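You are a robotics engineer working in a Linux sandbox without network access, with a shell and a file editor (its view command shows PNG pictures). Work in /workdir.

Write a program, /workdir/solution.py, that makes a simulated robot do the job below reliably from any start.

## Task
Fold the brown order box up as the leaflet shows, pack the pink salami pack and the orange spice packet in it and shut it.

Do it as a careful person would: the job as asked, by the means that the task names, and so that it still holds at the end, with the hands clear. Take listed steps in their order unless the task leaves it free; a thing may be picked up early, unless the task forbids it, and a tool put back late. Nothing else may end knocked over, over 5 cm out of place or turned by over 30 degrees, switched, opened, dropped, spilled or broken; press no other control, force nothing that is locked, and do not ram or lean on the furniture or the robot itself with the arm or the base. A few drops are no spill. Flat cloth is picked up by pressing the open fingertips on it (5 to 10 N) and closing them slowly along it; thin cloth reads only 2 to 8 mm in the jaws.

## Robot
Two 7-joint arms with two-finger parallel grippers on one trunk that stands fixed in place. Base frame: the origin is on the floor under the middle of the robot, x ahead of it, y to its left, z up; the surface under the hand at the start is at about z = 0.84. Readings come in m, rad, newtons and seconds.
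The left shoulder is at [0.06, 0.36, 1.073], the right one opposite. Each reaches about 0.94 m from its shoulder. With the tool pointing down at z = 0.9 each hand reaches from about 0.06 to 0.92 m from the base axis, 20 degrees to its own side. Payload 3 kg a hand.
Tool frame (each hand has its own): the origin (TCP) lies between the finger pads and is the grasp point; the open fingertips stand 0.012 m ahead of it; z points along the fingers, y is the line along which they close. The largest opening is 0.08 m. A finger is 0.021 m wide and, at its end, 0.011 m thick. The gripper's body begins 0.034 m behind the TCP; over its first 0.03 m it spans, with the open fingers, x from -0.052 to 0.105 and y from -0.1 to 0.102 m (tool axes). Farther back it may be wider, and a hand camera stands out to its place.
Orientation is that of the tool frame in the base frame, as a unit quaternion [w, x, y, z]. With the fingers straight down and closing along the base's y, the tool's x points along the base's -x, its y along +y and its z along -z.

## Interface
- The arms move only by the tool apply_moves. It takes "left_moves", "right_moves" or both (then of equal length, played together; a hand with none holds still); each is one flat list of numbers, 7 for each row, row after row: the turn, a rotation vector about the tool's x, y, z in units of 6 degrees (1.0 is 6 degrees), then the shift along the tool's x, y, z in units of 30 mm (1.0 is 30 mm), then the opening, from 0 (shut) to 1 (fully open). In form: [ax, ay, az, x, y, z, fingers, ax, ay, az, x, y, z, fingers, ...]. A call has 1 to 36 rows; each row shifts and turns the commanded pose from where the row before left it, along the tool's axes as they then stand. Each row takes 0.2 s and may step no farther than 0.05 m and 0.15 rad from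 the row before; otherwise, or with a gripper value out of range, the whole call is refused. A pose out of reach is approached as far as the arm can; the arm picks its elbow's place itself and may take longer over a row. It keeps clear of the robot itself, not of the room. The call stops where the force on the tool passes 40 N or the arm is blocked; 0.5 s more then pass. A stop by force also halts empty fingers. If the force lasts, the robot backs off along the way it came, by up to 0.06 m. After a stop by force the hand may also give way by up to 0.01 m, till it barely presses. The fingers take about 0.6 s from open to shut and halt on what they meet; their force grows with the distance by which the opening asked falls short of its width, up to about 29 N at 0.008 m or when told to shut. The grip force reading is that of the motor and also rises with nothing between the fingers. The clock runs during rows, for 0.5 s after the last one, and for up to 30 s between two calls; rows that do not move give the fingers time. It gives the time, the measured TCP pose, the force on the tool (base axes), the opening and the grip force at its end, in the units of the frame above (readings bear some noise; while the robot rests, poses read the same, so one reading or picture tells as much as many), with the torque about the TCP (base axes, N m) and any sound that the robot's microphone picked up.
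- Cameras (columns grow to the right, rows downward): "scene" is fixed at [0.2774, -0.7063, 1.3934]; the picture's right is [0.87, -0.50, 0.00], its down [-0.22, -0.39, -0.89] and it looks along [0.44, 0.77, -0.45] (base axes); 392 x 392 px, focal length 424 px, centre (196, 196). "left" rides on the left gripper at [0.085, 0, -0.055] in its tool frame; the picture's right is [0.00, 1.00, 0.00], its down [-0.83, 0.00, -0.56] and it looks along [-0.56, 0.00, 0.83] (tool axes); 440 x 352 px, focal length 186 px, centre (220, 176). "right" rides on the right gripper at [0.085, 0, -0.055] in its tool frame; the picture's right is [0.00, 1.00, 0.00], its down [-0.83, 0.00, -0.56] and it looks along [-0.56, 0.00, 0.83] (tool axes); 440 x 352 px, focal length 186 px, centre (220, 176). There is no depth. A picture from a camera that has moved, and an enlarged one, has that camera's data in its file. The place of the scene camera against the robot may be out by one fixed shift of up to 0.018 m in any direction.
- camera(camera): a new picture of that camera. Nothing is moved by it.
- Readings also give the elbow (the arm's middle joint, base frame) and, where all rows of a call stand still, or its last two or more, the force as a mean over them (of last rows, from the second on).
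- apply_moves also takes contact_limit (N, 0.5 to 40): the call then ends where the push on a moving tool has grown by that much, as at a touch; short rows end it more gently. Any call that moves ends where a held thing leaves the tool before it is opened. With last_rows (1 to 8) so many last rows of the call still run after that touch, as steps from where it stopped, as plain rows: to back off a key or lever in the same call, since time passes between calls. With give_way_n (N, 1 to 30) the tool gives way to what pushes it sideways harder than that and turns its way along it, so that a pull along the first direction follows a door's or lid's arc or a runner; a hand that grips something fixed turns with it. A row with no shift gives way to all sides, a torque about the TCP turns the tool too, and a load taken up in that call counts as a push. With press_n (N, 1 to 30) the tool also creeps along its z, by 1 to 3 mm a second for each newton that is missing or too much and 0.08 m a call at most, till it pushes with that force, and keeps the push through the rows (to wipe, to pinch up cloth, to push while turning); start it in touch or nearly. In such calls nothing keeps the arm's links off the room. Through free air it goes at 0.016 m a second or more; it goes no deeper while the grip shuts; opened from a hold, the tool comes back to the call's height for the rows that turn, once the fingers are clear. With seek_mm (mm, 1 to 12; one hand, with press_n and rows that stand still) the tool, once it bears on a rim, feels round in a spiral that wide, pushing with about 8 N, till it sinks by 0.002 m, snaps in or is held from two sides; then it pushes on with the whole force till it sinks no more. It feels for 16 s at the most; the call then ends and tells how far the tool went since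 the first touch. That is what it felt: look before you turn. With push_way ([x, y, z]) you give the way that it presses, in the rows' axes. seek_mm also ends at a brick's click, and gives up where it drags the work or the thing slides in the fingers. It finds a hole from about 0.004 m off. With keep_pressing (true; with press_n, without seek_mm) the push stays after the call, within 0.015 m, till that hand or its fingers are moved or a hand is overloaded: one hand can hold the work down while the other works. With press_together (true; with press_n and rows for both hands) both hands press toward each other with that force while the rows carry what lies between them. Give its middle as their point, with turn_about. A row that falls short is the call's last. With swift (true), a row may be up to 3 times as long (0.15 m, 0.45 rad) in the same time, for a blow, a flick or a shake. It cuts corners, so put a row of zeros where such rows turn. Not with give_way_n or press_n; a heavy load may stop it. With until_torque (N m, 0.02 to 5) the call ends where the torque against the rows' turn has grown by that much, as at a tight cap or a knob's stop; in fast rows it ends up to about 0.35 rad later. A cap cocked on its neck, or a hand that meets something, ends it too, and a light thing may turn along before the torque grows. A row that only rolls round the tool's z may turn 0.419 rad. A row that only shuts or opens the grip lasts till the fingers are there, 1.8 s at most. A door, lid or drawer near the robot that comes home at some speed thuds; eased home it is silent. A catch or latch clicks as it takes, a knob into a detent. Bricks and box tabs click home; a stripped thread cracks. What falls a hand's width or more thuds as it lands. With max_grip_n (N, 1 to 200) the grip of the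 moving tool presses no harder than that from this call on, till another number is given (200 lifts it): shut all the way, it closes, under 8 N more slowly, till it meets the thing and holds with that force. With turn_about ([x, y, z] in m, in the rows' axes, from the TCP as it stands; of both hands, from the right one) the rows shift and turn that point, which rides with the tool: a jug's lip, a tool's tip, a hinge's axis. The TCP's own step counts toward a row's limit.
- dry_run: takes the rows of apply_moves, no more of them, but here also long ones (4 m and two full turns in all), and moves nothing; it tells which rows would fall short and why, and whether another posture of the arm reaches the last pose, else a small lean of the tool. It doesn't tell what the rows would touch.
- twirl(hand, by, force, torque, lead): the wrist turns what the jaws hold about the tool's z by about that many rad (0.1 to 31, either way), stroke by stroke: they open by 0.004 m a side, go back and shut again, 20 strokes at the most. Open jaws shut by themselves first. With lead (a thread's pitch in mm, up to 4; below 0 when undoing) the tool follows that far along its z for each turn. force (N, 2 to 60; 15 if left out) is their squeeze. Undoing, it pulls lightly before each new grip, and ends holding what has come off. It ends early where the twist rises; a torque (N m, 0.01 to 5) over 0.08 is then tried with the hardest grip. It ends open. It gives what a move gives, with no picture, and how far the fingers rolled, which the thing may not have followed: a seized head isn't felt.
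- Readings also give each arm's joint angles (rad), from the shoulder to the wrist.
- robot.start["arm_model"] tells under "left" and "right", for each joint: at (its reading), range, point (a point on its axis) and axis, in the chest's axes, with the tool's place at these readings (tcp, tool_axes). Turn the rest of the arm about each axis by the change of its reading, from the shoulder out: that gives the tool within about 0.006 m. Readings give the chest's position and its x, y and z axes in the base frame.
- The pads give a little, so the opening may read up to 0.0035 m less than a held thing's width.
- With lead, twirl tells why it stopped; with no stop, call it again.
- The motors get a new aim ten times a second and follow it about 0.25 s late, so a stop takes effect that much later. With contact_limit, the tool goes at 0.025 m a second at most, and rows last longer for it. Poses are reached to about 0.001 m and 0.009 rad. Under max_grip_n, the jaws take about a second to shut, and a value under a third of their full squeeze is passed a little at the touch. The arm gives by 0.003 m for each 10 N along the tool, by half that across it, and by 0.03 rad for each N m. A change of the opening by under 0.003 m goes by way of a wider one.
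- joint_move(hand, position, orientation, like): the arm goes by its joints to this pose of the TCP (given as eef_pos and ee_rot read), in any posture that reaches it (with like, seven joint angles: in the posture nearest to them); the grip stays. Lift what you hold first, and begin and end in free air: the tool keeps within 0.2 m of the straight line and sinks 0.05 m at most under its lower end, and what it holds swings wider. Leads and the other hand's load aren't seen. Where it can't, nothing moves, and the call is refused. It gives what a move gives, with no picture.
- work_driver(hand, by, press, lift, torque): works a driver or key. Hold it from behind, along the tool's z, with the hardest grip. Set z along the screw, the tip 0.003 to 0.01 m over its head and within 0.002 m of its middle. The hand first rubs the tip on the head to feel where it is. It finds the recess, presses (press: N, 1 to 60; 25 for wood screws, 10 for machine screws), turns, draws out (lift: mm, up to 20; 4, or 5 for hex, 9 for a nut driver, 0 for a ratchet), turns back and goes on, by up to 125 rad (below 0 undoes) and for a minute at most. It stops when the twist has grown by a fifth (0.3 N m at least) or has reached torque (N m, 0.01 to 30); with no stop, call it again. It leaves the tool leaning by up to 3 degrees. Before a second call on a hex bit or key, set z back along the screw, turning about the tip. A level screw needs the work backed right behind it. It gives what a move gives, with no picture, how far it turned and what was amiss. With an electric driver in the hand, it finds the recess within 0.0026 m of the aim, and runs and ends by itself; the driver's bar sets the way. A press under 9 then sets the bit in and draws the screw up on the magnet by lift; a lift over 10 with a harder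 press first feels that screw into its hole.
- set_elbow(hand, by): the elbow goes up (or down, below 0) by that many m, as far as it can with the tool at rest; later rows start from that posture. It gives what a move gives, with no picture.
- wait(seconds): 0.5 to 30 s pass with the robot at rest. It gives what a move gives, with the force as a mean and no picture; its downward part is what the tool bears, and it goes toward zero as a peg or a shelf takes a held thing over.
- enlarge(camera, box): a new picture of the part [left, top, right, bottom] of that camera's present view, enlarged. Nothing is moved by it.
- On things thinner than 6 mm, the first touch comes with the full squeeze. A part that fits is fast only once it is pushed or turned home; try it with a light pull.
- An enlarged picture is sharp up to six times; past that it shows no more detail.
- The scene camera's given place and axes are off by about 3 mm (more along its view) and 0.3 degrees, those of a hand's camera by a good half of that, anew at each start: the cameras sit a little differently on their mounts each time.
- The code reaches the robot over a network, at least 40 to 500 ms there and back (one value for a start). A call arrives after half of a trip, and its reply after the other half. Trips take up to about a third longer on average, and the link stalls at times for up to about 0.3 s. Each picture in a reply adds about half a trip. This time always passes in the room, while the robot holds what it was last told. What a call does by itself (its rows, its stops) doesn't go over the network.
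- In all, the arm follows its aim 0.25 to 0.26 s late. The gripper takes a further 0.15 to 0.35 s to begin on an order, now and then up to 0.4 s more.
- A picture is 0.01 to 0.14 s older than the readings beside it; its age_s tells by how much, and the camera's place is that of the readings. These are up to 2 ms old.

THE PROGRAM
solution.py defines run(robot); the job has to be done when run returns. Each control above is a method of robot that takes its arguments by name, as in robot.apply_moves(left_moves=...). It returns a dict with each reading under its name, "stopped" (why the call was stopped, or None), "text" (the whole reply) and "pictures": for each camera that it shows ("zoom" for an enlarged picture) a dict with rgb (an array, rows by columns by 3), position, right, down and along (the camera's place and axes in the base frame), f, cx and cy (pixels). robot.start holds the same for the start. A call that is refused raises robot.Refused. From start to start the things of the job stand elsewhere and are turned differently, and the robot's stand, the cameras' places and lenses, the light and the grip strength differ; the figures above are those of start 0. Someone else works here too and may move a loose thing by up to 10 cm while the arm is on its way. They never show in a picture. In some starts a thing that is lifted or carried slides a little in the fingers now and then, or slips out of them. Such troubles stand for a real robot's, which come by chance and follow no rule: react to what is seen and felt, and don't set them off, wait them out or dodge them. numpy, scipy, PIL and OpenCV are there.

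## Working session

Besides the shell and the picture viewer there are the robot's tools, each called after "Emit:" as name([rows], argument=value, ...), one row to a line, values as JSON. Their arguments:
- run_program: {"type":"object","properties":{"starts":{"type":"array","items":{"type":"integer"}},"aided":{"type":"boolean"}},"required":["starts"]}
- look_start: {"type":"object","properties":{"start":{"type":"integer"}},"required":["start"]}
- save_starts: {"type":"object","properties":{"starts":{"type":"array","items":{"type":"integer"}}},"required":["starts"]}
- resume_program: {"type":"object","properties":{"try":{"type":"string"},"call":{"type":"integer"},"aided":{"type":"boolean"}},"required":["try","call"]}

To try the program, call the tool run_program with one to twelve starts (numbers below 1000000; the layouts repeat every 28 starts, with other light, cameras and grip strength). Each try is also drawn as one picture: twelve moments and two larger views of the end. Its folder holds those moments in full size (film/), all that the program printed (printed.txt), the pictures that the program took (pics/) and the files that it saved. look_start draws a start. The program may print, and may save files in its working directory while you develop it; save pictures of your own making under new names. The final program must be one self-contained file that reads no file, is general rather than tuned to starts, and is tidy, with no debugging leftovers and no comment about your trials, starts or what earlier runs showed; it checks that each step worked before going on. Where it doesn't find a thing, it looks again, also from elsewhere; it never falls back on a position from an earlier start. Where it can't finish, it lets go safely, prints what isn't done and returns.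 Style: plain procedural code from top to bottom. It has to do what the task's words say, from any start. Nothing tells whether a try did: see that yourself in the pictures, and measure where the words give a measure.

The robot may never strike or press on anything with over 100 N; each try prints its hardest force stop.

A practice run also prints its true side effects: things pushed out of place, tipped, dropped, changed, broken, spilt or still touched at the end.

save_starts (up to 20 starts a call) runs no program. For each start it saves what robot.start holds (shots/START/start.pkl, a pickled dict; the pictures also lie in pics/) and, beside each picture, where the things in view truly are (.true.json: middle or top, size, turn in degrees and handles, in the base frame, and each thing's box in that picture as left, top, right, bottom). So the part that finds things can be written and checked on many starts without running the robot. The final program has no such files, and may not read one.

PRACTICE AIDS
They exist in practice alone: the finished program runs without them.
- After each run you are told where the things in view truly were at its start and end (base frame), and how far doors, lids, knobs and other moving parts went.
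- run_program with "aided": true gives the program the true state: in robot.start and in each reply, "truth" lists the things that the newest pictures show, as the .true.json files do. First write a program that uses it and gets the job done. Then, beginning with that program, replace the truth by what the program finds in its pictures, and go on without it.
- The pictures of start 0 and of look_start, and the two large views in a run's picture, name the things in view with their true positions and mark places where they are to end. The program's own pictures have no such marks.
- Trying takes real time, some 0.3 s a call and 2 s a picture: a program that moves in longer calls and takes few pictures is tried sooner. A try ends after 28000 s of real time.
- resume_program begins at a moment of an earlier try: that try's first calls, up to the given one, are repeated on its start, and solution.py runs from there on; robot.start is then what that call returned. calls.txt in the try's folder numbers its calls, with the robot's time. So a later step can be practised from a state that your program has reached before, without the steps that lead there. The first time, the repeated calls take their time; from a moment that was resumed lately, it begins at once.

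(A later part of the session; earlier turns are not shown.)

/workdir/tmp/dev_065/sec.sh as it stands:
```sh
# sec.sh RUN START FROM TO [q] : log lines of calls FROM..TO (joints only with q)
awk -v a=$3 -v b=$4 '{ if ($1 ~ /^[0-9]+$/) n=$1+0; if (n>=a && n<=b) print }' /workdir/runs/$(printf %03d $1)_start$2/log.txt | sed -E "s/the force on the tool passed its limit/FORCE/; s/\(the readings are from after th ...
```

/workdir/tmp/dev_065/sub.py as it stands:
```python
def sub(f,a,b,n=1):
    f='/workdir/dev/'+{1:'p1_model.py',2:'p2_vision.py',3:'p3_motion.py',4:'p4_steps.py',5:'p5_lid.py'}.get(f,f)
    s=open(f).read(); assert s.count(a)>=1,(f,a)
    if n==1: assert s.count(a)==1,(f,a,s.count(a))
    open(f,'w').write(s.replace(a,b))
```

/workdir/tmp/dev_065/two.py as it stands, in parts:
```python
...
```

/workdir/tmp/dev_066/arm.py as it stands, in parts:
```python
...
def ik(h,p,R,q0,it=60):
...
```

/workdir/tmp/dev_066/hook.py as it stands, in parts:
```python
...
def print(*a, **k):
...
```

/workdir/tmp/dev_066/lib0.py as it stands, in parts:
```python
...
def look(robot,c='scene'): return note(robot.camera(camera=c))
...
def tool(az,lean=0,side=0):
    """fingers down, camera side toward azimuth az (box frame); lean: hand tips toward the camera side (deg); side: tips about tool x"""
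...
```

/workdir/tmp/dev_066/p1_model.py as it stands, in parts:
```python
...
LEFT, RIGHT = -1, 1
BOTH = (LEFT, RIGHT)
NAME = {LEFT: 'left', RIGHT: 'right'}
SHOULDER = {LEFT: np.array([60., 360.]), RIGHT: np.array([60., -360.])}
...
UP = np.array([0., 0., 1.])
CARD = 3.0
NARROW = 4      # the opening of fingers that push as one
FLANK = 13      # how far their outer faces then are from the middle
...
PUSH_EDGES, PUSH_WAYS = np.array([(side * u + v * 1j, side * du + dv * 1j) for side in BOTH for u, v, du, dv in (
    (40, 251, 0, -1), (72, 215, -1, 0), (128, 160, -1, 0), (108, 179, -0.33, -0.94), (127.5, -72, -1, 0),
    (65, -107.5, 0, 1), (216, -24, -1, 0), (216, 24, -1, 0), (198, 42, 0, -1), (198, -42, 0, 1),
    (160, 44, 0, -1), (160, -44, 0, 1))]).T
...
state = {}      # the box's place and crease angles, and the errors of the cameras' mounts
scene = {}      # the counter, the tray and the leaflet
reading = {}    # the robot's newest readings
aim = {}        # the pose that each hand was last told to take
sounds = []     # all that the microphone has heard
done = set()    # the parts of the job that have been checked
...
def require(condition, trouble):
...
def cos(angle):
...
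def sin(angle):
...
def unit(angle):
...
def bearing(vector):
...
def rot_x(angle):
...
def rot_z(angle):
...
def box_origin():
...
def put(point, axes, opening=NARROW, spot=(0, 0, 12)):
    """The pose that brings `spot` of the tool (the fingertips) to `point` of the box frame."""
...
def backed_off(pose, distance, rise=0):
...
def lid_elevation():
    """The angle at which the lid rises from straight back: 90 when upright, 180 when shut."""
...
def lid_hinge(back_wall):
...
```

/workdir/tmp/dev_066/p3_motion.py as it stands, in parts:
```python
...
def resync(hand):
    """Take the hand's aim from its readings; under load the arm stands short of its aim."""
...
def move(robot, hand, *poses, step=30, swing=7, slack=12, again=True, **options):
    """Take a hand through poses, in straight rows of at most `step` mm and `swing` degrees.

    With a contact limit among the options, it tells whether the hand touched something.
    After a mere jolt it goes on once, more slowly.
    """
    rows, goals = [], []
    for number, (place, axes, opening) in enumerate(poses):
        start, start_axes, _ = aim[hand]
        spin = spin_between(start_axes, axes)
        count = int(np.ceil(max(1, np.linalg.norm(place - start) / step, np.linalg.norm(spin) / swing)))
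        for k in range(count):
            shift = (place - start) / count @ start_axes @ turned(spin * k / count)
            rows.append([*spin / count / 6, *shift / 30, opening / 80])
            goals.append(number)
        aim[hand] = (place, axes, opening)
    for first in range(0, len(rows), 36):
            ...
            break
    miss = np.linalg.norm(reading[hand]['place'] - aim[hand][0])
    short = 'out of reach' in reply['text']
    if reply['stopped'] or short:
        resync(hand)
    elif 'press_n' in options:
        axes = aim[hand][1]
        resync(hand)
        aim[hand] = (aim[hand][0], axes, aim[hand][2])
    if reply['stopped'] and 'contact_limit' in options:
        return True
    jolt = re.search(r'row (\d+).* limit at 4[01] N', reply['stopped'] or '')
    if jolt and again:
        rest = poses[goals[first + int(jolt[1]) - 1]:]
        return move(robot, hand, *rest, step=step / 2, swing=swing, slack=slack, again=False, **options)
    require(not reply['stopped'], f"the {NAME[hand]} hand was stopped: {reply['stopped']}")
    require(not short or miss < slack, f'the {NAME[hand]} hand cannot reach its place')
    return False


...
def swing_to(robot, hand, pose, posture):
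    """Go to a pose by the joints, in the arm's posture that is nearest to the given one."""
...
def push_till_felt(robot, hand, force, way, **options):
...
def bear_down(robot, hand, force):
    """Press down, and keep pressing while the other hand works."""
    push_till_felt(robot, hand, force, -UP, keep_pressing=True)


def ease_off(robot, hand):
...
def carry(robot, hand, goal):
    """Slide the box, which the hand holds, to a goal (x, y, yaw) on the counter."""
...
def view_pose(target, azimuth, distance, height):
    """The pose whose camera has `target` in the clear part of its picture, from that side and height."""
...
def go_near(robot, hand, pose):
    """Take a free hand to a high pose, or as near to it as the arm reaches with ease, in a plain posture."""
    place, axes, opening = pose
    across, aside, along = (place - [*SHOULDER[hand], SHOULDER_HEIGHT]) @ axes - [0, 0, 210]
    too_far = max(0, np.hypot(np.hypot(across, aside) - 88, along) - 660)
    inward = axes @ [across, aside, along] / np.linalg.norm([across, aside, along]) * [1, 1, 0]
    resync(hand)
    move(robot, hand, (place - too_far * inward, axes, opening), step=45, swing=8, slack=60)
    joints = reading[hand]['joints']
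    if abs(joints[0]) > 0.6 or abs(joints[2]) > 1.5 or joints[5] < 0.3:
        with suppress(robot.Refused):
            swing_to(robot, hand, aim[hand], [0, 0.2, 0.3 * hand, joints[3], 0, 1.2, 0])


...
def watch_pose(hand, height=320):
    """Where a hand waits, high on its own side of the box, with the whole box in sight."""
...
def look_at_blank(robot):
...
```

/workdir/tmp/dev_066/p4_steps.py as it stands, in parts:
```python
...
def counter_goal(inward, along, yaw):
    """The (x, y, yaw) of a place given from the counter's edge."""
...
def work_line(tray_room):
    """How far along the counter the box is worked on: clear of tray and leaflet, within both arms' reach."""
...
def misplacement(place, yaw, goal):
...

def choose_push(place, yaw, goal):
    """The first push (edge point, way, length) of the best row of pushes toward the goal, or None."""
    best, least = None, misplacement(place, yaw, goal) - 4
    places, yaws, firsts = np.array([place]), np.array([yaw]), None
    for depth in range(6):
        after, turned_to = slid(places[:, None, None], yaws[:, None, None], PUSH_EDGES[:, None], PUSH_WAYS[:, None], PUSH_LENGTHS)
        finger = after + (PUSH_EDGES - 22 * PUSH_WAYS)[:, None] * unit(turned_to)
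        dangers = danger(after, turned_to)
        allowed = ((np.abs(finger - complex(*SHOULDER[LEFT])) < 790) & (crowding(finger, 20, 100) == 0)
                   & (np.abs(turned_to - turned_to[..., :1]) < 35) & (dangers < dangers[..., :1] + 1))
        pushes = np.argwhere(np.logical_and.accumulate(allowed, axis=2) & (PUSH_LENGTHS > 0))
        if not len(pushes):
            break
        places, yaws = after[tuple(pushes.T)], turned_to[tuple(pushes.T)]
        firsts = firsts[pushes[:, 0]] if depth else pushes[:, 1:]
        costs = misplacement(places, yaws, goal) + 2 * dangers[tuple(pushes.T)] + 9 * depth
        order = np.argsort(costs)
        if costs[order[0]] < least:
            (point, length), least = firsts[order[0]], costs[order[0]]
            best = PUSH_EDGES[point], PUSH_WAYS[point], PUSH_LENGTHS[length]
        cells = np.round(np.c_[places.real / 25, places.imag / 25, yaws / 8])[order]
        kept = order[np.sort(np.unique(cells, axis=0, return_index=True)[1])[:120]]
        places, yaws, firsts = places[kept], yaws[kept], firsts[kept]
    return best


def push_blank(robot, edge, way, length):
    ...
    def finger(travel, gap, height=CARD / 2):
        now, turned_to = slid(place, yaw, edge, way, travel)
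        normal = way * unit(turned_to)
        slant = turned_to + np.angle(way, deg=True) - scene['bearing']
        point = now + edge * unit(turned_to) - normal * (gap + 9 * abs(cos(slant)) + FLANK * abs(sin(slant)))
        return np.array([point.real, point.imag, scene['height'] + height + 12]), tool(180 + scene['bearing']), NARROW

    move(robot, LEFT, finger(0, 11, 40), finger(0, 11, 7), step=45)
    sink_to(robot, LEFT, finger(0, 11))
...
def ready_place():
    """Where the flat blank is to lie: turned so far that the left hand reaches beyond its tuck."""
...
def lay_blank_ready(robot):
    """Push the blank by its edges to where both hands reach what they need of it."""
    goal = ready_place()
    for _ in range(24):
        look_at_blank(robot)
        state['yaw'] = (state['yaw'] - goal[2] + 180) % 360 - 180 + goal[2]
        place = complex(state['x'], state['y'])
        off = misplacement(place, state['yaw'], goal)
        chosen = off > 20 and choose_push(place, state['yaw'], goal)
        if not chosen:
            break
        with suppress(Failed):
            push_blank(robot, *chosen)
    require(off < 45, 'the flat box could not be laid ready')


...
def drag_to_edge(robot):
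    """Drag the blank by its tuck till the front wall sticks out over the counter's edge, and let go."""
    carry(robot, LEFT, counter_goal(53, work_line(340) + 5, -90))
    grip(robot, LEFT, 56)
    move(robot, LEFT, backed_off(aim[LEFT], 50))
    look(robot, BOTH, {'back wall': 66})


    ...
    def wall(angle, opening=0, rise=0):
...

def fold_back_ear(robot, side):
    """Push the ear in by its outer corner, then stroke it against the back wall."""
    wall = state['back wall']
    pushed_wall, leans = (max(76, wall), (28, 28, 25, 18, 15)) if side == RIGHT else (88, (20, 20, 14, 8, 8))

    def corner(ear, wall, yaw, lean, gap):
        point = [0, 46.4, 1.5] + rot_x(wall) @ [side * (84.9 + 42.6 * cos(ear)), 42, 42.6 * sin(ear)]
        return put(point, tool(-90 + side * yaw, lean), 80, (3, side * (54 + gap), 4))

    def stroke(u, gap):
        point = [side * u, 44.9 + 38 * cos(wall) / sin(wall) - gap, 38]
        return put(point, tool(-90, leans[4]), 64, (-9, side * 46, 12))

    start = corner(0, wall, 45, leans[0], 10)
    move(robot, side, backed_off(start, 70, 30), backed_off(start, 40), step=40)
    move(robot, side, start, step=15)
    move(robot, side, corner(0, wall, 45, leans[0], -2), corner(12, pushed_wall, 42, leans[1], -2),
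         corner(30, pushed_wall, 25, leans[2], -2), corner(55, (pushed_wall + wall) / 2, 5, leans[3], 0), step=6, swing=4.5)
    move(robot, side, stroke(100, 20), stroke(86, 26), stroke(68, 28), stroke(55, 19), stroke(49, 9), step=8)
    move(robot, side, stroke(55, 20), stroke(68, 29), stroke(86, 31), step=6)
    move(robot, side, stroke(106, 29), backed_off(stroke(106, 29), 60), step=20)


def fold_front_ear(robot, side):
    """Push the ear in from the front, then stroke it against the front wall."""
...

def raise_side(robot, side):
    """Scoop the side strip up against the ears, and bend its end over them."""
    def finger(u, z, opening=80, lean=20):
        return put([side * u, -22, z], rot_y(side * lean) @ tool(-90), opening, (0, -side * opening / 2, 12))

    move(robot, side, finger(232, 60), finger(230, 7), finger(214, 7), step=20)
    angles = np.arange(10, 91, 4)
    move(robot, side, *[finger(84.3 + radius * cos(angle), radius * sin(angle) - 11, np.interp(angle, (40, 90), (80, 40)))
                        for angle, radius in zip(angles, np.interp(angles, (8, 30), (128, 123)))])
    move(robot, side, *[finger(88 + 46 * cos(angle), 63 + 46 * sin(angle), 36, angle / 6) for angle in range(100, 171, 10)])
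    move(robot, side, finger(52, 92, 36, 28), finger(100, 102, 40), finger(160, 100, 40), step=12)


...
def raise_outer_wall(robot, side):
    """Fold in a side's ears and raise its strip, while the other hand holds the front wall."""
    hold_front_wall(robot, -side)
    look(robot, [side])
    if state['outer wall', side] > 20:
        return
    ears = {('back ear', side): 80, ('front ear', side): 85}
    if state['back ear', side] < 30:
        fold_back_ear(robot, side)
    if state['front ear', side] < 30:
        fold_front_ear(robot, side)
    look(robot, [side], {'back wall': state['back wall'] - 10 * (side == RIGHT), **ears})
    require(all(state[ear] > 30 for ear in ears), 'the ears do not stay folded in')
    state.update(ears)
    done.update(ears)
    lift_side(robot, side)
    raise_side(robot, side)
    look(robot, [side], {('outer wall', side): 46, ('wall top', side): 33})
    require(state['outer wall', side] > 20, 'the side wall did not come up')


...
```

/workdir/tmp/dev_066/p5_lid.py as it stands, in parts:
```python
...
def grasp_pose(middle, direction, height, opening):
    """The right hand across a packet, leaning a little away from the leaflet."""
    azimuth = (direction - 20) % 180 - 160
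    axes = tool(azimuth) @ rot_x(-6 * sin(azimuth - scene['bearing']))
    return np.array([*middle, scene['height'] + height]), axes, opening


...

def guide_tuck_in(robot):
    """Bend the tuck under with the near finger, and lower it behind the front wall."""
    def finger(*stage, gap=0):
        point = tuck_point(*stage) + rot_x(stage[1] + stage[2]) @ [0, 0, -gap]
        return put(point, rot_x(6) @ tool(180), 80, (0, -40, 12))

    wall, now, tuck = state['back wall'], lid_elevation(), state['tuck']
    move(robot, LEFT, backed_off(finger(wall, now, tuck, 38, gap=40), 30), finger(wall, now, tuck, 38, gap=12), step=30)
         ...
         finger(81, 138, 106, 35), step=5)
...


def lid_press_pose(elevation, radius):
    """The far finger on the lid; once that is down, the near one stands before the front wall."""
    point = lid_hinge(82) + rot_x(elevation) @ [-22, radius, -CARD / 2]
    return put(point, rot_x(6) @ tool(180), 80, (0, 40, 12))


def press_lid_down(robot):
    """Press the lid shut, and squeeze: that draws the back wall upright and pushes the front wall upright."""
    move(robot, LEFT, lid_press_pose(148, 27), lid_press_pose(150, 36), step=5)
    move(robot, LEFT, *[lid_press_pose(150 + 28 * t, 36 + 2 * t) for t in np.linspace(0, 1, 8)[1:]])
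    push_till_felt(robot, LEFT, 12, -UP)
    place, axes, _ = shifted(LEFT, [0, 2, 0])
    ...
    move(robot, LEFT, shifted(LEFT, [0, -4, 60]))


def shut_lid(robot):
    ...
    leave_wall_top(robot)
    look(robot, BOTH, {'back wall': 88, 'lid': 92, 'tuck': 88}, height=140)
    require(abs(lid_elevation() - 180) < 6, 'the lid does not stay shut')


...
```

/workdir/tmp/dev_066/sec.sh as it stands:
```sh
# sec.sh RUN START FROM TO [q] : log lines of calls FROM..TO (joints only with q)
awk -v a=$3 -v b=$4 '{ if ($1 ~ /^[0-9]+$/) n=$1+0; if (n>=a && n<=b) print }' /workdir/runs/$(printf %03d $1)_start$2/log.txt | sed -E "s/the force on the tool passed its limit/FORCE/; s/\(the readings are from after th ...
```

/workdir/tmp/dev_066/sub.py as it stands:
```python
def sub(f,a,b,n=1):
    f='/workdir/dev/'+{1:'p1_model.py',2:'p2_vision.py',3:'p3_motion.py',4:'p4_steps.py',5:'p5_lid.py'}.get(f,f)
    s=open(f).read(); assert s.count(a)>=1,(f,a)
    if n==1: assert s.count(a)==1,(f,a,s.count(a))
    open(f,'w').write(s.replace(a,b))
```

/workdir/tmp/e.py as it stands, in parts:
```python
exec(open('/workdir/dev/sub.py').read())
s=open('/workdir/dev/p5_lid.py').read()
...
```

```bash
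cd /workdir; python3 - <<'E'
exec(open('/workdir/dev/sub.py').read())
sub(1,'''sounds = []     # all''','''pressing = {}   # the force with which a hand keeps bearing down
sounds = []     # all''')
# move(): drift correction, re-press after a jolt
sub(3,'''    With a contact limit among the options, it tells whether the hand touched something.
    After a mere jolt it goes on once, more slowly.
    """
    rows, goals = [], []
''','''    With a contact limit among the options, it tells whether the hand touched something.
    After a mere jolt it goes on once, more slowly, with the other hand's press renewed.
    """
    pressing.pop(hand, None)
    rows, goals = [], []
''')
sub(3,'''        aim[hand] = (aim[hand][0], axes, aim[hand][2])
    if reply['stopped'] and 'contact_limit' in options:
        return True
    jolt = re.search(r'row (\\d+).* limit at 4[01] N', reply['stopped'] or '')
    if jolt and again:
''','''        aim[hand] = (aim[hand][0], axes, aim[hand][2])
    elif miss > 2 and np.linalg.norm(reading[hand]['force']) < 2.5:
        resync(hand)
    if reply['stopped'] and 'contact_limit' in options:
        return True
    jolt = re.search(rf'row (\\d+) .{NAME[hand]}.* limit at 4[01] N', reply['stopped'] or '')
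    if jolt and again:
        if -hand in pressing:
            resync(-hand)
            bear_down(robot, -hand, pressing[-hand])
''')
sub(3,'''    push_till_felt(robot, hand, force, -UP, keep_pressing=True)
''','''    push_till_felt(robot, hand, force, -UP, keep_pressing=True)
    pressing[hand] = force
''')
sub(3,'''        with suppress(robot.Refused):
            swing_to(robot, hand, aim[hand], [0, 0.2, 0.3 * hand, joints[3], 0, 1.2, 0])
''','''        slew = hand * np.radians(bearing((place - 210 * axes[:, 2])[:2] - SHOULDER[hand]))
        roll = (slew - hand * np.radians(bearing(axes[:, 1]) - 90) + np.pi) % (2 * np.pi) - np.pi
        with suppress(robot.Refused):
            swing_to(robot, hand, aim[hand], [float(slew / 2), 0.1, float(slew / 2), joints[3], 0, 1.3, float(roll)])
''')
# pushing the blank
sub(4,'''        point = now + edge * unit(turned_to) - normal * (gap + 9 * abs(cos(slant)) + FLANK * abs(sin(slant)))
        return np.array([point.real, point.imag, scene['height'] + height + 12]), tool(180 + scene['bearing']), NARROW
''','''        point = now + edge * unit(turned_to) - normal * (gap + 9 * abs(cos(slant)) + FLANK * abs(sin(slant)))
        droop = np.interp(scene['edge'] - (point * unit(-scene['bearing'])).real, (25, 90), (0, 12))
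        return np.array([point.real, point.imag, scene['height'] + height - droop + 12]), tool(180 + scene['bearing']), NARROW
''')
sub(4,'''def choose_push(place, yaw, goal):
    """The first push (edge point, way, length) of the best row of pushes toward the goal, or None."""''','''def choose_push(place, yaw, goal, useless):
    """The first push (edge point, way, length) of the best row of pushes toward the goal, or None."""''')
sub(4,'''(dangers < dangers[..., :1] + 1))
''','''(dangers < dangers[..., :1] + 1))
        allowed[:, np.isin(PUSH_EDGES, useless)] = False
''')
sub(4,'''    goal = ready_place()
    for _ in range(24):
        look_at_blank(robot)
        state['yaw'] = (state['yaw'] - goal[2] + 180) % 360 - 180 + goal[2]
        place = complex(state['x'], state['y'])
        off = misplacement(place, state['yaw'], goal)
        chosen = off > 20 and choose_push(place, state['yaw'], goal)
        if not chosen:
            break
        with suppress(Failed):
            push_blank(robot, *chosen)
''','''    goal, chosen, useless = ready_place(), None, []
    for _ in range(20):
        look_at_blank(robot)
        state['yaw'] = (state['yaw'] - goal[2] + 180) % 360 - 180 + goal[2]
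        place = complex(state['x'], state['y'])
        useless = useless + [chosen[0]] if chosen and misplacement(place, state['yaw'], before) < 3 else []
        before = state['x'], state['y'], state['yaw']
        off = misplacement(place, state['yaw'], goal)
        chosen = off > 20 and choose_push(place, state['yaw'], goal, useless)
        if not chosen:
            break
        with suppress(Failed):
            push_blank(robot, *chosen)
''')
sub(4,"goal, chosen, useless = ready_place(), None, []","goal, before, chosen, useless = ready_place(), None, None, []")
sub(4,'''    carry(robot, LEFT, counter_goal(53, work_line(340) + 5, -90))
''','''    carry(robot, LEFT, counter_goal(60, work_line(340) + 25, (state['yaw'] - scene['bearing'] - 90) / 2))
    carry(robot, LEFT, counter_goal(53, work_line(340) + 5, -90))
''')
sub(4,'''    if state['back ear', side] < 30:
        fold_back_ear(robot, side)
    if state['front ear', side] < 30:
        fold_front_ear(robot, side)
''','''    fold_back_ear(robot, side)
    fold_front_ear(robot, side)
''')
sub(4,'''    raise_side(robot, side)
    look(robot, [side], {('outer wall', side): 46, ('wall top', side): 33})
''','''    raise_side(robot, side)
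    held = {key: state[key] for key in ('x', 'y', 'yaw')}
    look(robot, [side], {('outer wall', side): 46, ('wall top', side): 33})
    state.update(held)
''')
# packets
sub(5,'''    """The right hand across a packet, leaning a little away from the leaflet."""
    azimuth = (direction - 20) % 180 - 160
    axes = tool(azimuth) @ rot_x(-6 * sin(azimuth - scene['bearing']))
    return np.array([*middle, scene['height'] + height]), axes, opening
''','''    """The right hand across a packet, leaning so that the finger on the side of the tray's rim is the higher one."""
    axes = tool((direction - 20) % 180 - 160)
    outward = (middle - rot_z(scene['bearing'])[:2, :2] @ scene['tray']) @ axes[:2, 1]
    return np.array([*middle, scene['height'] + height]), axes @ rot_x(np.clip(-outward / 4, -5, 5)), opening
''')
# lid
sub(5,'''def lid_press_pose(elevation, radius):
    """The far finger on the lid; once that is down, the near one stands before the front wall."""
    point = lid_hinge(82) + rot_x(elevation) @ [-22, radius, -CARD / 2]
    return put(point, rot_x(6) @ tool(180), 80, (0, 40, 12))
''','''def lid_press_pose(elevation, radius, opening=80):
    """The far finger on the lid; once that is down, the near one stands before the front wall."""
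    point = lid_hinge(82) + rot_x(elevation) @ [-22, radius, -CARD / 2]
    return put(point, rot_x(6) @ tool(180), opening, (0, opening / 2, 12))


def sink_tuck(robot):
    """Draw the lid down with the far finger while the near one keeps the tuck behind the front wall."""
    start, end = aim[LEFT][0], lid_press_pose(160, 35, 62)
    for opening in (76.4, 72.8, 69.2, 65.6, 62):
        move(robot, LEFT, (end[0] + (start - end[0]) * (opening - 62) / 18, end[1], opening))
    move(robot, LEFT, *[lid_press_pose(160, 35, opening) for opening in (66, 71, 76, 80, 80, 80)])
''')
sub(5,'''    move(robot, LEFT, lid_press_pose(148, 27), lid_press_pose(150, 36), step=5)
    move(robot, LEFT, *[lid_press_pose(150 + 28 * t, 36 + 2 * t) for t in np.linspace(0, 1, 8)[1:]])
''','''    move(robot, LEFT, *[lid_press_pose(160 + 18 * t, 35 + 3 * t) for t in np.linspace(0, 1, 6)], step=6)
''')
sub(5,'''        guide_tuck_in(robot)
    else:
        move(robot, LEFT, backed_off(lid_press_pose(148, 27), 70), step=40)
''','''        guide_tuck_in(robot)
        sink_tuck(robot)
    else:
        move(robot, LEFT, backed_off(lid_press_pose(160, 35), 70), backed_off(lid_press_pose(160, 35), 20), step=40)
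''')
sub(5,'''height=140)
    require(abs(lid_elevation() - 180) < 6, 'the lid does not stay shut')''','''height=110)
    require(lid_elevation() > 171, 'the lid does not stay shut')''')
E
python3 - <<'E'
exec(open('/workdir/dev/two.py').read())
state.update(x=578,y=182,yaw=-90)
for hand in BOTH:
  for pose in (watch_pose(hand),watch_pose(hand,110),(np.array([*SHOULDER[hand]*[1,1.45]+[370,0],1140]),tool(180),80),view_pose(np.array([650,-200,840.]),200,60,320),view_pose(box_origin(),-90,30,330)):
    place,axes,_=pose
    slew = hand * np.radians(bearing((place - 210 * axes[:, 2])[:2] - SHOULDER[hand]))
    roll = (slew - hand * np.radians(bearing(axes[:, 1]) - 90) + np.pi) % (2 * np.pi) - np.pi
    for like in ([0,0.2,0.3*hand,1.8,0,1.2,0],[slew/2,0.1,slew/2,1.8,0,1.3,roll]):
        q,e=arm.ik(NAME[hand],place/1000,axes,like,100); print(NAME[hand],np.round(like,1),np.round(q,1),round(e,4))
E
sh dev/sec.sh 66 23 0 2000 | grep -E "pick_up" | cut -c1-80
```

```text
left [ 0.   0.2 -0.3  1.8  0.   1.2  0. ] [ 0.1 -0.1 -0.2  1.8  0.4  1.4 -1.8] 0.0
left [-0.1  0.1 -0.1  1.8  0.   1.3 -1.7] [-0.1 -0.1 -0.1  1.8  0.4  1.4 -1.8] 0.0001
left [ 0.   0.2 -0.3  1.8  0.   1.2  0. ] [-0.1  0.1 -0.2  2.1  0.9  1.4 -2.2] 0.0
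left [-0.1  0.1 -0.1  1.8  0.   1.3 -1.9] [-0.2  0.1 -0.1  2.1  0.8  1.3 -2.2] 0.0
left [ 0.   0.2 -0.3  1.8  0.   1.2  0. ] [-0.  -0.5 -0.3  2.4 -0.2  1.3 -0.3] 0.0
left [-0.2  0.1 -0.2  1.8  0.   1.3 -0.4] [-0.2 -0.5 -0.2  2.4 -0.1  1.3 -0.3] 0.0
left [ 0.   0.2 -0.3  1.8  0.   1.2  0. ] [ 0.6  0.6  0.2  1.3 -0.   1.3  1.1] 0.1332
left [0.4 0.1 0.4 1.8 0.  1.3 1.1] [ 0.7  1.3  0.2  0.3 -0.1  2.   1.1] 0.2612
left [ 0.   0.2 -0.3  1.8  0.   1.2  0. ] [ 0.3 -0.1 -0.1  2.1  0.3  1.1  1.6] 0.0
left [0.1 0.1 0.1 1.8 0.  1.3 1.7] [ 0.1 -0.1  0.1  2.1  0.3  1.1  1.6] 0.0
right [0.  0.2 0.3 1.8 0.  1.2 0. ] [ 0.   0.2  0.5  1.6  0.2  1.2 -1.1] 0.0
right [ 0.2  0.1  0.2  1.8  0.   1.3 -1.1] [ 0.2  0.2  0.3  1.6  0.3  1.2 -1.1] 0.0002
right [0.  0.2 0.3 1.8 0.  1.2 0. ] [-0.1  0.3  0.6  2.   1.   0.7 -1.8] 0.0
right [ 0.2  0.1  0.2  1.8  0.   1.3 -1.2] [ 0.1  0.2  0.3  2.   1.1  0.8 -1.8] 0.0
right [0.  0.2 0.3 1.8 0.  1.2 0. ] [-0.3 -0.5 -0.1  2.4 -0.   1.2 -0.4] 0.0
right [-0.2  0.1 -0.2  1.8  0.   1.3 -0.4] [-0.2 -0.5 -0.2  2.4 -0.1  1.3 -0.3] 0.0
right [0.  0.2 0.3 1.8 0.  1.2 0. ] [ 0.   0.3  0.3  1.5 -0.1  1.4 -0. ] 0.0002
right [ 0.1  0.1  0.1  1.8  0.   1.3 -0.1] [ 0.2  0.3  0.1  1.5 -0.1  1.4 -0. ] 0.0
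right [0.  0.2 0.3 1.8 0.  1.2 0. ] [ 1.1  0.7 -0.3  1.1  0.   1.6 -0.8] 0.0805
right [ 0.4  0.1  0.4  1.8  0.   1.3 -0.7] [ 1.   0.9 -0.2  0.6  0.   1.8 -0.8] 0.0507
 659 pick_up:1292 R 281,91,108.7 F0,-0,0 w79.9  | BW=82 L=-40 TF=50 LW=92 RW=92 
 662 pick_up:1298 R 281,91,30.9 F0,-0,0 w61.9  | FW=88 BW=82 L=-40 TF=50 LW=92 R
 664 pick_up:1299 R 281,91,11.8 F0,-1,3 w61.8  | FW=88 BW=82 L=-40 TF=50 LW=92 R
 666 pick_up:1301 R 281,91,11.0 F0,-0,0 w47.5  | FW=88 BW=82 L=-40 TF=50 LW=92 R
 688 pick_up:1292 R 364,83,111.0 F-0,0,1 w79.8  | L=-40 TF=50 LW=92 RW=92 | box 
 691 pick_up:1298 R 364,83,33.1 F1,-1,-1 w60.0  | L=-40 TF=50 LW=92 RW=92 | box 
 693 pick_up:1299 R 365,83,13.3 F-0,-0,1 w60.0  | L=-40 TF=50 LW=92 RW=92 | box 
 695 pick_up:1301 R 365,83,12.3 F-0,-0,0 w45.3  | L=-40 TF=50 LW=92 RW=92 | box 
```

```bash
cd /workdir; ls dev; wc -l dev/p*.py; ls runs | tail -5
```

```text
arm.py
build.py
chk.py
e.py
e2.py
e_back.py
e_ear.py
e_roll.py
fitlib.py
hook.py
kin.py
l.sh
last.sh
lay.py
lib0.py
lid.sh
mk.sh
mont.py
p1_model.py
p2_vision.py
p3_motion.py
p4_steps.py
p5_lid.py
rect.py
sec.sh
steps.py
sub.py
sum.sh
t.py
t5.py
t6.py
t_all.py
t_fit.py
t_pack.py
t_packets.py
t_plan.py
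t_vis.py
tl.sh
top.py
two.py
x_barrier.py
x_end.py
  197 dev/p1_model.py
  225 dev/p2_vision.py
  284 dev/p3_motion.py
  520 dev/p4_steps.py
  299 dev/p5_lid.py
 1525 total
066_start25
066_start26
066_start4
066_start5
066_start9
```

```bash
cd /workdir; cat dev/p1_model.py dev/p2_vision.py
```

```text
"""Fold the order box, pack the salami and the spice packet in it, and shut it.

Lengths are in mm, angles in degrees, forces in N. The box frame has its origin on the counter
under the middle of the box's base; u runs to the right, v toward the lid and z up. A hand pose
is (place, axes, opening) in the robot's base frame.
"""
import re
from contextlib import suppress

import cv2
import numpy as np
from scipy.spatial.transform import Rotation

LEFT, RIGHT = -1, 1
BOTH = (LEFT, RIGHT)
NAME = {LEFT: 'left', RIGHT: 'right'}
SHOULDER = {LEFT: np.array([60., 360.]), RIGHT: np.array([60., -360.])}
SHOULDER_HEIGHT = 1073.
CAMERA_PLACE = np.array([85., 0., -55.])
UP = np.array([0., 0., 1.])
CARD = 3.0
NARROW = 4      # the opening of fingers that push as one
FLANK = 13      # how far their outer faces then are from the middle
PACKETS = {'salami pack': (110, 48), 'spice packet': (85, 46)}
PACKET_TOP = 21

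# For pushing the flat blank, places in the plane are complex numbers.
BLANK_MIDDLE, BLANK_RADIUS = 50j, 120.      # of the blank's friction on the counter
PUSH_EDGES, PUSH_WAYS = np.array([(side * u + v * 1j, side * du + dv * 1j) for side in BOTH for u, v, du, dv in (
    (40, 251, 0, -1), (72, 215, -1, 0), (128, 160, -1, 0), (108, 179, -0.33, -0.94), (127.5, -72, -1, 0),
    (65, -107.5, 0, 1), (216, -24, -1, 0), (216, 24, -1, 0), (198, 42, 0, -1), (198, -42, 0, 1),
    (160, 44, 0, -1), (160, -44, 0, 1))]).T
PUSH_LENGTHS = np.array([0, 6, 12, 20, 30, 45, 60, 80, 100, 125, 150])

state = {}      # the box's place and crease angles, and the errors of the cameras' mounts
scene = {}      # the counter, the tray and the leaflet
reading = {}    # the robot's newest readings
aim = {}        # the pose that each hand was last told to take
pressing = {}   # the force with which a hand keeps bearing down
sounds = []     # all that the microphone has heard
done = set()    # the parts of the job that have been checked


class Failed(Exception):
    """A step did not have the effect that it should."""


def require(condition, trouble):
    if not condition:
        raise Failed(trouble)


# ---------------------------------------------------------------- geometry

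def cos(angle):
    return np.cos(np.radians(angle))


def sin(angle):
    return np.sin(np.radians(angle))


def unit(angle):
    return np.exp(1j * np.radians(angle))


def bearing(vector):
    return np.degrees(np.arctan2(vector[1], vector[0]))


def turned(spin):
    """The rotation matrix of a rotation vector."""
    return cv2.Rodrigues(np.radians(np.array(spin, float)))[0]


def rot_x(angle):
    return turned([angle, 0, 0])


def rot_y(angle):
    return turned([0, angle, 0])


def rot_z(angle):
    return turned([0, 0, angle])


def spin_between(axes, other_axes):
    return Rotation.from_matrix(axes.T @ other_axes).as_rotvec(degrees=True)


def tool(azimuth, lean=0):
    """Tool axes with the fingers down and the camera toward `azimuth`, leaning toward the camera."""
    return rot_z(azimuth) @ np.diag([1., -1., -1.]) @ rot_y(-lean)


def box_origin():
    return np.array([state['x'], state['y'], scene['height']])


def to_box(point):
    return (point - box_origin()) @ rot_z(state['yaw'])


def put(point, axes, opening=NARROW, spot=(0, 0, 12)):
    """The pose that brings `spot` of the tool (the fingertips) to `point` of the box frame."""
    frame = rot_z(state['yaw'])
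    return box_origin() + frame @ point - frame @ axes @ spot, frame @ axes, opening


def backed_off(pose, distance, rise=0):
    place, axes, opening = pose
    return place - distance * axes[:, 2] + rise * UP, axes, opening


def shifted(hand, shift):
    """The hand's present aim, shifted along the box's axes."""
    place, axes, opening = aim[hand]
    return place + rot_z(state['yaw']) @ shift, axes, opening


# ---------------------------------------------------------------- the box

def mirrored(half):
    return half + [(-u, v) for u, v in half[::-1]]


def make_panels():
    """For each panel of the blank: its parent, a point and the axis of its crease, and its outline."""
    ear = [(85, 49.5), (124, 49.5), (127.5, 53), (127.5, 88.5), (102, 103.5), (85, 104.5)]
    wing = [(77, 109), (90, 112), (100, 117), (110, 125), (120, 136), (128, 147), (128, 172), (77, 190)]
    tuck = [(72, 197), (72, 229), (70.3, 237.4), (65.6, 244.6), (58.4, 249.3), (50, 251)]
    inner = [(156.1, 44), (216, 41.5), (216, 10), (219, 9), (219, -9), (216, -10), (216, -41.5), (156.1, -44)]
    panels = {
        'base': (None, (0, 0), (0, 0), mirrored([(88.3, -46.4), (88.3, 46.4)])),
        'front wall': ('base', (0, -46.4), (-1, 0), mirrored([(85, -46.4), (85, -107.5), (12, -107.5), (7, -100)])),
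        'back wall': ('base', (0, 46.4), (1, 0), mirrored([(85, 46.4), (85, 107.3)])),
        'lid': ('back wall', (0, 107.3), (1, 0), mirrored([(77, 107.3), (77, 197)])),
        'tuck': ('lid', (0, 197), (1, 0), mirrored(tuck))}
    for side in BOTH:
        for name, parent, crease, outline in (
                ('front ear', 'front wall', 84.9, [(u, -v) for u, v in ear]),
                ('back ear', 'back wall', 84.9, ear),
                ('wing', 'lid', 77, wing),
                ('outer wall', 'base', 88.3, [(88.3, 48), (149.3, 48), (149.3, -48), (88.3, -48)]),
                ('wall top', ('outer wall', side), 149.3, [(149.3, 48), (156.1, 44), (156.1, -44), (149.3, -48)]),
                ('inner wall', ('wall top', side), 156.1, inner)):
            panels[name, side] = (parent, (side * crease, 0), (0, -side), [(side * u, v) for u, v in outline])
    return panels


def make_rim():
    """Points along all panels' outlines: their panel's number, their place and the outline's direction."""
    numbers, places, directions = [], [], []
    for number, (_, _, _, outline) in enumerate(PANELS.values()):
        corners = np.c_[outline, np.zeros(len(outline))]
        for start, end in zip(corners, np.roll(corners, -1, 0)):
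            length = np.linalg.norm(end - start)
            for along in np.arange(2.5, length - 2, 4):
                numbers.append(number)
                places.append(start + (end - start) * along / length)
                directions.append((end - start) / length)
    return np.array(numbers), np.array(places), np.array(directions)


PANELS = make_panels()
CREASES = [name for name in PANELS if name != 'base']
RIM_PANEL, RIM_PLACE, RIM_DIRECTION = make_rim()


def panel_frames(guess):
    """For each panel the rotation and the shift that take points of the flat blank into the base frame."""
    frames = {'base': (rot_z(guess['yaw']), np.array([guess['x'], guess['y'], scene['height']]))}
    for name in CREASES:
        parent, crease, axis, _ = PANELS[name]
        axes, origin = frames[parent]
        fold = turned(guess[name] * np.array([*axis, 0]))
        pivot = np.array([*crease, CARD / 2])
        frames[name] = (axes @ fold, origin + axes @ (pivot - fold @ pivot))
    return frames


def card_point(name, u, v):
    """Where a point of a panel now is, in the box frame."""
    axes, origin = panel_frames(state)[name]
    return to_box(origin + axes @ [u, v, CARD / 2])


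def lid_elevation():
    """The angle at which the lid rises from straight back: 90 when upright, 180 when shut."""
    return state['back wall'] + state['lid']


def lid_hinge(back_wall):
    return np.array([0, 46.4 + 61 * cos(back_wall), 1.5 + 61 * sin(back_wall)])


# ---------------------------------------------------------------- pictures

def colour_shares(rgb):
    """The shares of red, green and blue in each pixel, with the picture's colour cast taken out."""
    pixels = cv2.GaussianBlur(rgb.astype(np.float32), (0, 0), 0.6) + 2
    shares = pixels / pixels.sum(2, keepdims=True)
    grey = np.full(3, 1 / 3)
    for limit in (0.07, 0.03):
        grey = np.median(shares[np.abs(shares - grey).max(2) < limit], axis=0)
    pixels /= 3 * grey.astype(np.float32)
    return pixels, pixels / pixels.sum(2, keepdims=True)


def closed(mask):
    return cv2.morphologyEx(mask.astype(np.uint8), cv2.MORPH_CLOSE, np.ones((5, 5), np.uint8))


def with_warm_holes(mask, tint):
    """The mask of the card, with the print on it and the packets in it."""
    count, holes, stats, _ = cv2.connectedComponentsWithStats(1 - mask, connectivity=4)
    area = stats[:, cv2.CC_STAT_AREA]
    warm = np.bincount(holes.ravel(), tint.ravel(), count) > 25 * area
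    return mask | (warm & (area < mask.size / 10))[holes]


def make_view(picture, hand):
    """A picture with its camera's data, and its masks of the card and of the two packets."""
    pixels, shares = colour_shares(picture['rgb'])
    red, green, blue = np.moveaxis(shares, 2, 0)
    warmth = red - blue
    hue = (green - blue) / np.maximum(warmth, 1e-3)
    tint = pixels[..., 0] - pixels[..., 2]
    brown = (warmth > 0.085) & (warmth < 0.36) & (hue > 0.3) & (hue < 0.85)
    orange = (((warmth > 0.36) & (tint > 45)) | ((warmth > 0.22) & (tint > 115))) & (hue > 0.2) & (hue < 0.8)
    pink = (pixels[..., 0] - pixels[..., 1] > 33) & (red - green < 0.25) & (hue < 0.15)
    card = brown & (1 - cv2.dilate(closed(orange), np.ones((5, 5), np.uint8)))
    return {'hand': hand, 'place': np.array(picture['position']) * 1000,
            'axes': np.array([picture['right'], picture['down'], picture['along']]).T,
            'focal': picture['f'], 'centre': np.array([picture['cx'], picture['cy']]) - 0.5,
            'tint': tint, 'card': with_warm_holes(card, tint), 'salami pack': closed(pink), 'spice packet': closed(orange)}


def camera_frame(view, guess):
    error = [guess['mount', view['hand'], k] for k in range(6)]
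    return view['place'] + view['axes'] @ error[:3], view['axes'] @ turned(error[3:])


def project(view, points, guess):
    place, axes = camera_frame(view, guess)
    local = (points - place) @ axes
    return view['centre'] + view['focal'] * local[..., :2] / np.maximum(local[..., 2:], 20)


def unproject(view, pixels, height):
    """The places of pixels on the level plane `height` above the counter."""
    place, axes = camera_frame(view, state)
    rays = np.c_[(pixels - view['centre']) / view['focal'], np.ones(len(pixels))] @ axes.T
    return place + rays * (scene['height'] + height - place[2]) / np.minimum(rays[:, 2:], -0.05)


def sample(image, pixels):
    pixels = pixels.astype(np.float32)
    return cv2.remap(image, pixels[..., 0], pixels[..., 1], cv2.INTER_LINEAR, borderMode=cv2.BORDER_REPLICATE)


def blobs(mask, least=30):
    """The pixels of each patch of a mask, the largest patch first."""
    count, labels, stats, _ = cv2.connectedComponentsWithStats(mask)
    order = sorted(range(1, count), key=lambda k: -stats[k, cv2.CC_STAT_AREA])
    return [np.argwhere(labels == k)[:, ::-1] for k in order if stats[k, cv2.CC_STAT_AREA] >= least]


def silhouette(view, guess):
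    """The mask that the box would give in a view."""
    mask = np.zeros_like(view['card'])
    for name, (axes, origin) in panel_frames(guess).items():
        outline = PANELS[name][3]
        for face in (0, CARD):
            corners = project(view, np.c_[outline, np.full(len(outline), face)] @ axes.T + origin, guess)
            cv2.fillPoly(mask, [np.round(corners * 8).astype(np.int32)], 1, shift=3)
    return mask


def mismatch(views, guess):
    """The pixels in which the pictures differ from the guessed box, as a share of the box's."""
    masks = [silhouette(view, guess) for view in views]
    wrong = sum(np.count_nonzero(mask != view['card']) for mask, view in zip(masks, views))
    return wrong / max(1, sum(np.count_nonzero(view['card']) for view in views))


def covered(views):
    """The share of the box's silhouette in which the pictures do show card."""
    masks = [silhouette(view, state) for view in views]
    shown = sum(np.count_nonzero(mask & view['card']) for mask, view in zip(masks, views))
    return shown / max(1, sum(np.count_nonzero(mask) for mask in masks))


def rim_points(guess, chosen, places):
    axes, origins = (np.array(part)[RIM_PANEL[chosen]] for part in zip(*panel_frames(guess).values()))
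    return np.einsum('nij,nj->ni', axes, places) + origins


def match_edges(view, reach):
    """Pair points on the silhouette's border with the card's nearest edge in the picture."""
    chosen = np.tile(np.arange(len(RIM_PANEL)), 2)
    lower, upper, ahead = (project(view, rim_points(state, chosen, RIM_PLACE[chosen] + step), state)
                           for step in (0, CARD * UP, RIM_DIRECTION[chosen]))
    normal = (ahead - lower)[:, ::-1] * [1, -1] * np.repeat([[1], [-1]], len(RIM_PANEL), 0)
    normal /= np.linalg.norm(normal, axis=1, keepdims=True) + 1e-9
    on_top = np.sum((upper - lower) * normal, axis=1) > 0
    pixel = np.where(on_top[:, None], upper, lower)
    places = RIM_PLACE[chosen] + np.outer(on_top, CARD * UP)

    beyond = pixel[:, None] + normal[:, None] * np.array([[2], [3.5], [5]])
    in_sight = np.all((pixel > 4) & (pixel < np.array(view['card'].shape[::-1]) - 5), axis=1)
    border = in_sight & ~sample(silhouette(view, state), beyond).any(1)

    steps = np.arange(-reach - 2, reach + 2.1, 0.5)
    card = sample(view['card'], pixel[:, None] + normal[:, None] * steps[:, None]) > 0
    ends = card[:, 1:-4] & card[:, 2:-3] & ~card[:, 3:-2] & ~card[:, 5:]
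    offset = steps[2:-3][np.argmin(np.where(ends, np.abs(steps[2:-3]), np.inf), axis=1)]

    steps = np.arange(-2.5, 2.6, 0.5)
    tint = sample(view['tint'], pixel[:, None] + normal[:, None] * (offset[:, None] + steps)[..., None])
    fall = np.maximum(-np.diff(tint), 0) ** 2 + 1e-9
    offset = offset + fall @ (steps[1:] - 0.25) / fall.sum(1)
    keep = border & ends.any(1)
    return chosen[keep], places[keep], normal[keep], (pixel + normal * offset[:, None])[keep]


def edge_errors(views, matches, guess):
    return np.concatenate([
        np.sum((project(view, rim_points(guess, chosen, places), guess) - seen) * normal, axis=1) + guess['blur']
        for view, (chosen, places, normal, seen) in zip(views, matches)])


def within_limits(guess):
    """Once both side walls are locked, the front and the back wall have little play."""
    if any(('inner wall', side) not in done for side in BOTH):
        return guess
    return {**guess, **{name: np.clip(guess[name], 80, 92) for name in ('front wall', 'back wall')}}


def fit_edges(views, spreads, reaches=(16, 12, 8, 5, 4, 3, 2, 2)):
    """Move the entries of the state that `spreads` names till the box's outline lies on the edges seen."""
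    keys, spread = list(spreads), np.array(list(spreads.values()), float)
    start = np.array([state[key] for key in keys])
    for reach in reaches:
        matches = [match_edges(view, reach) for view in views]
        errors = edge_errors(views, matches, state)
        require(len(errors) > 40, 'the box is not in sight')
        slopes = np.array([edge_errors(views, matches, {**state, key: state[key] + 0.05}) - errors
                           for key in keys]).T / 0.05
        now = np.array([state[key] for key in keys])
        change = np.zeros(len(keys))
        for _ in range(4):
            weighted = slopes.T / (1 + ((errors + slopes @ change) / (0.25 * reach)) ** 2) ** 2
            change = np.linalg.solve(weighted @ slopes + np.diag(spread ** -2),
                                     (start - now) * spread ** -2 - weighted @ errors)
        state.update(within_limits({**state, **dict(zip(keys, now + change))}))


def search_place(views, turns):
    """Find the box anew, wherever the largest patch of card is."""
    patches = blobs(views[0]['card'], 500)
    require(patches, 'the box is not in sight')
    middle = unproject(views[0], patches[0], 10).mean(0)
    guesses = [dict(state)]
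    for turn in turns:
        guess = {**state, 'x': middle[0], 'y': middle[1], 'yaw': state['yaw'] + turn}
        for _ in range(3):
            pixels = np.argwhere(silhouette(views[0], guess))[:, ::-1]
            if len(pixels):
                shift = middle - unproject(views[0], pixels, 10).mean(0)
                guess.update(x=guess['x'] + shift[0], y=guess['y'] + shift[1])
        guesses.append(guess)
    state.update(min(guesses, key=lambda guess: mismatch(views, guess)))


def search_folds(views):
    """Try other angles of the back wall, lid and tuck, each with and without taking the next panel along."""
    for creases in 2 * [('back wall',), ('back wall', 'lid'), ('lid',), ('lid', 'tuck'), ('tuck',)]:
        def bent(change):
            return within_limits({**state, **{name: state[name] + sign * change for name, sign in zip(creases, (1, -1))}})

        state.update(bent(min(range(-32, 33, 4), key=lambda change: mismatch(views, bent(change)) + 6e-4 * abs(change))))


def fit_folds(views, expected, before):
    """Fit the box to the pictures from about its present place; gives the mismatch that is left."""
    for name, angle in expected.items():
        angles = np.arange(min(angle, before[name]) - 12, max(angle, before[name]) + 13, 4)
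        state[name] = min(angles, key=lambda a: mismatch(views, {**state, name: a}) + 5e-5 * abs(a - angle))
    if state['back wall'] > 30:
        search_folds(views)
    loose = [name for name in CREASES if state[name] != 0 and name not in done]
    fit_edges(views, {'x': 20, 'y': 20, 'yaw': 10, **dict.fromkeys(loose, 4)})
    return mismatch(views, state)


def fit_box(views, expected):
    """Measure the box's place and folds; `expected` holds the angles that the last step should have left."""
    before, fits = dict(state), []
    state.update(expected)
    in_doubt = covered(views) < 0.8
    with suppress(Failed):
        fits.append((fit_folds(views, expected, before), dict(state)))
    if in_doubt or not fits:
        state.update({**before, **expected})
        search_place(views, range(-30, 31, 6))
        fits.append((fit_folds(views, expected, before) + 0.01, dict(state)))
    state.update(min(fits, key=lambda fit: fit[0])[1])
    require(covered(views) > 0.6, 'the box does not look as it should')


def find_packet(view, name, length, width):
    """The middle of a packet's top and the bearing of its long side, or None."""
    for pixels in blobs(view[name]):
        points = unproject(view, pixels, PACKET_TOP)[:, :2].astype(np.float32)
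        middle, sides, angle = cv2.minAreaRect(points)
        filled = cv2.contourArea(cv2.convexHull(points)) > 0.8 * sides[0] * sides[1]
        near = np.linalg.norm(middle - view['place'][:2]) < 400
        if near and filled and abs(max(sides) - length) < 14 and abs(min(sides) - width) < 16:
            return np.array(middle), angle + 90 * (sides[1] > sides[0])
    return None
```

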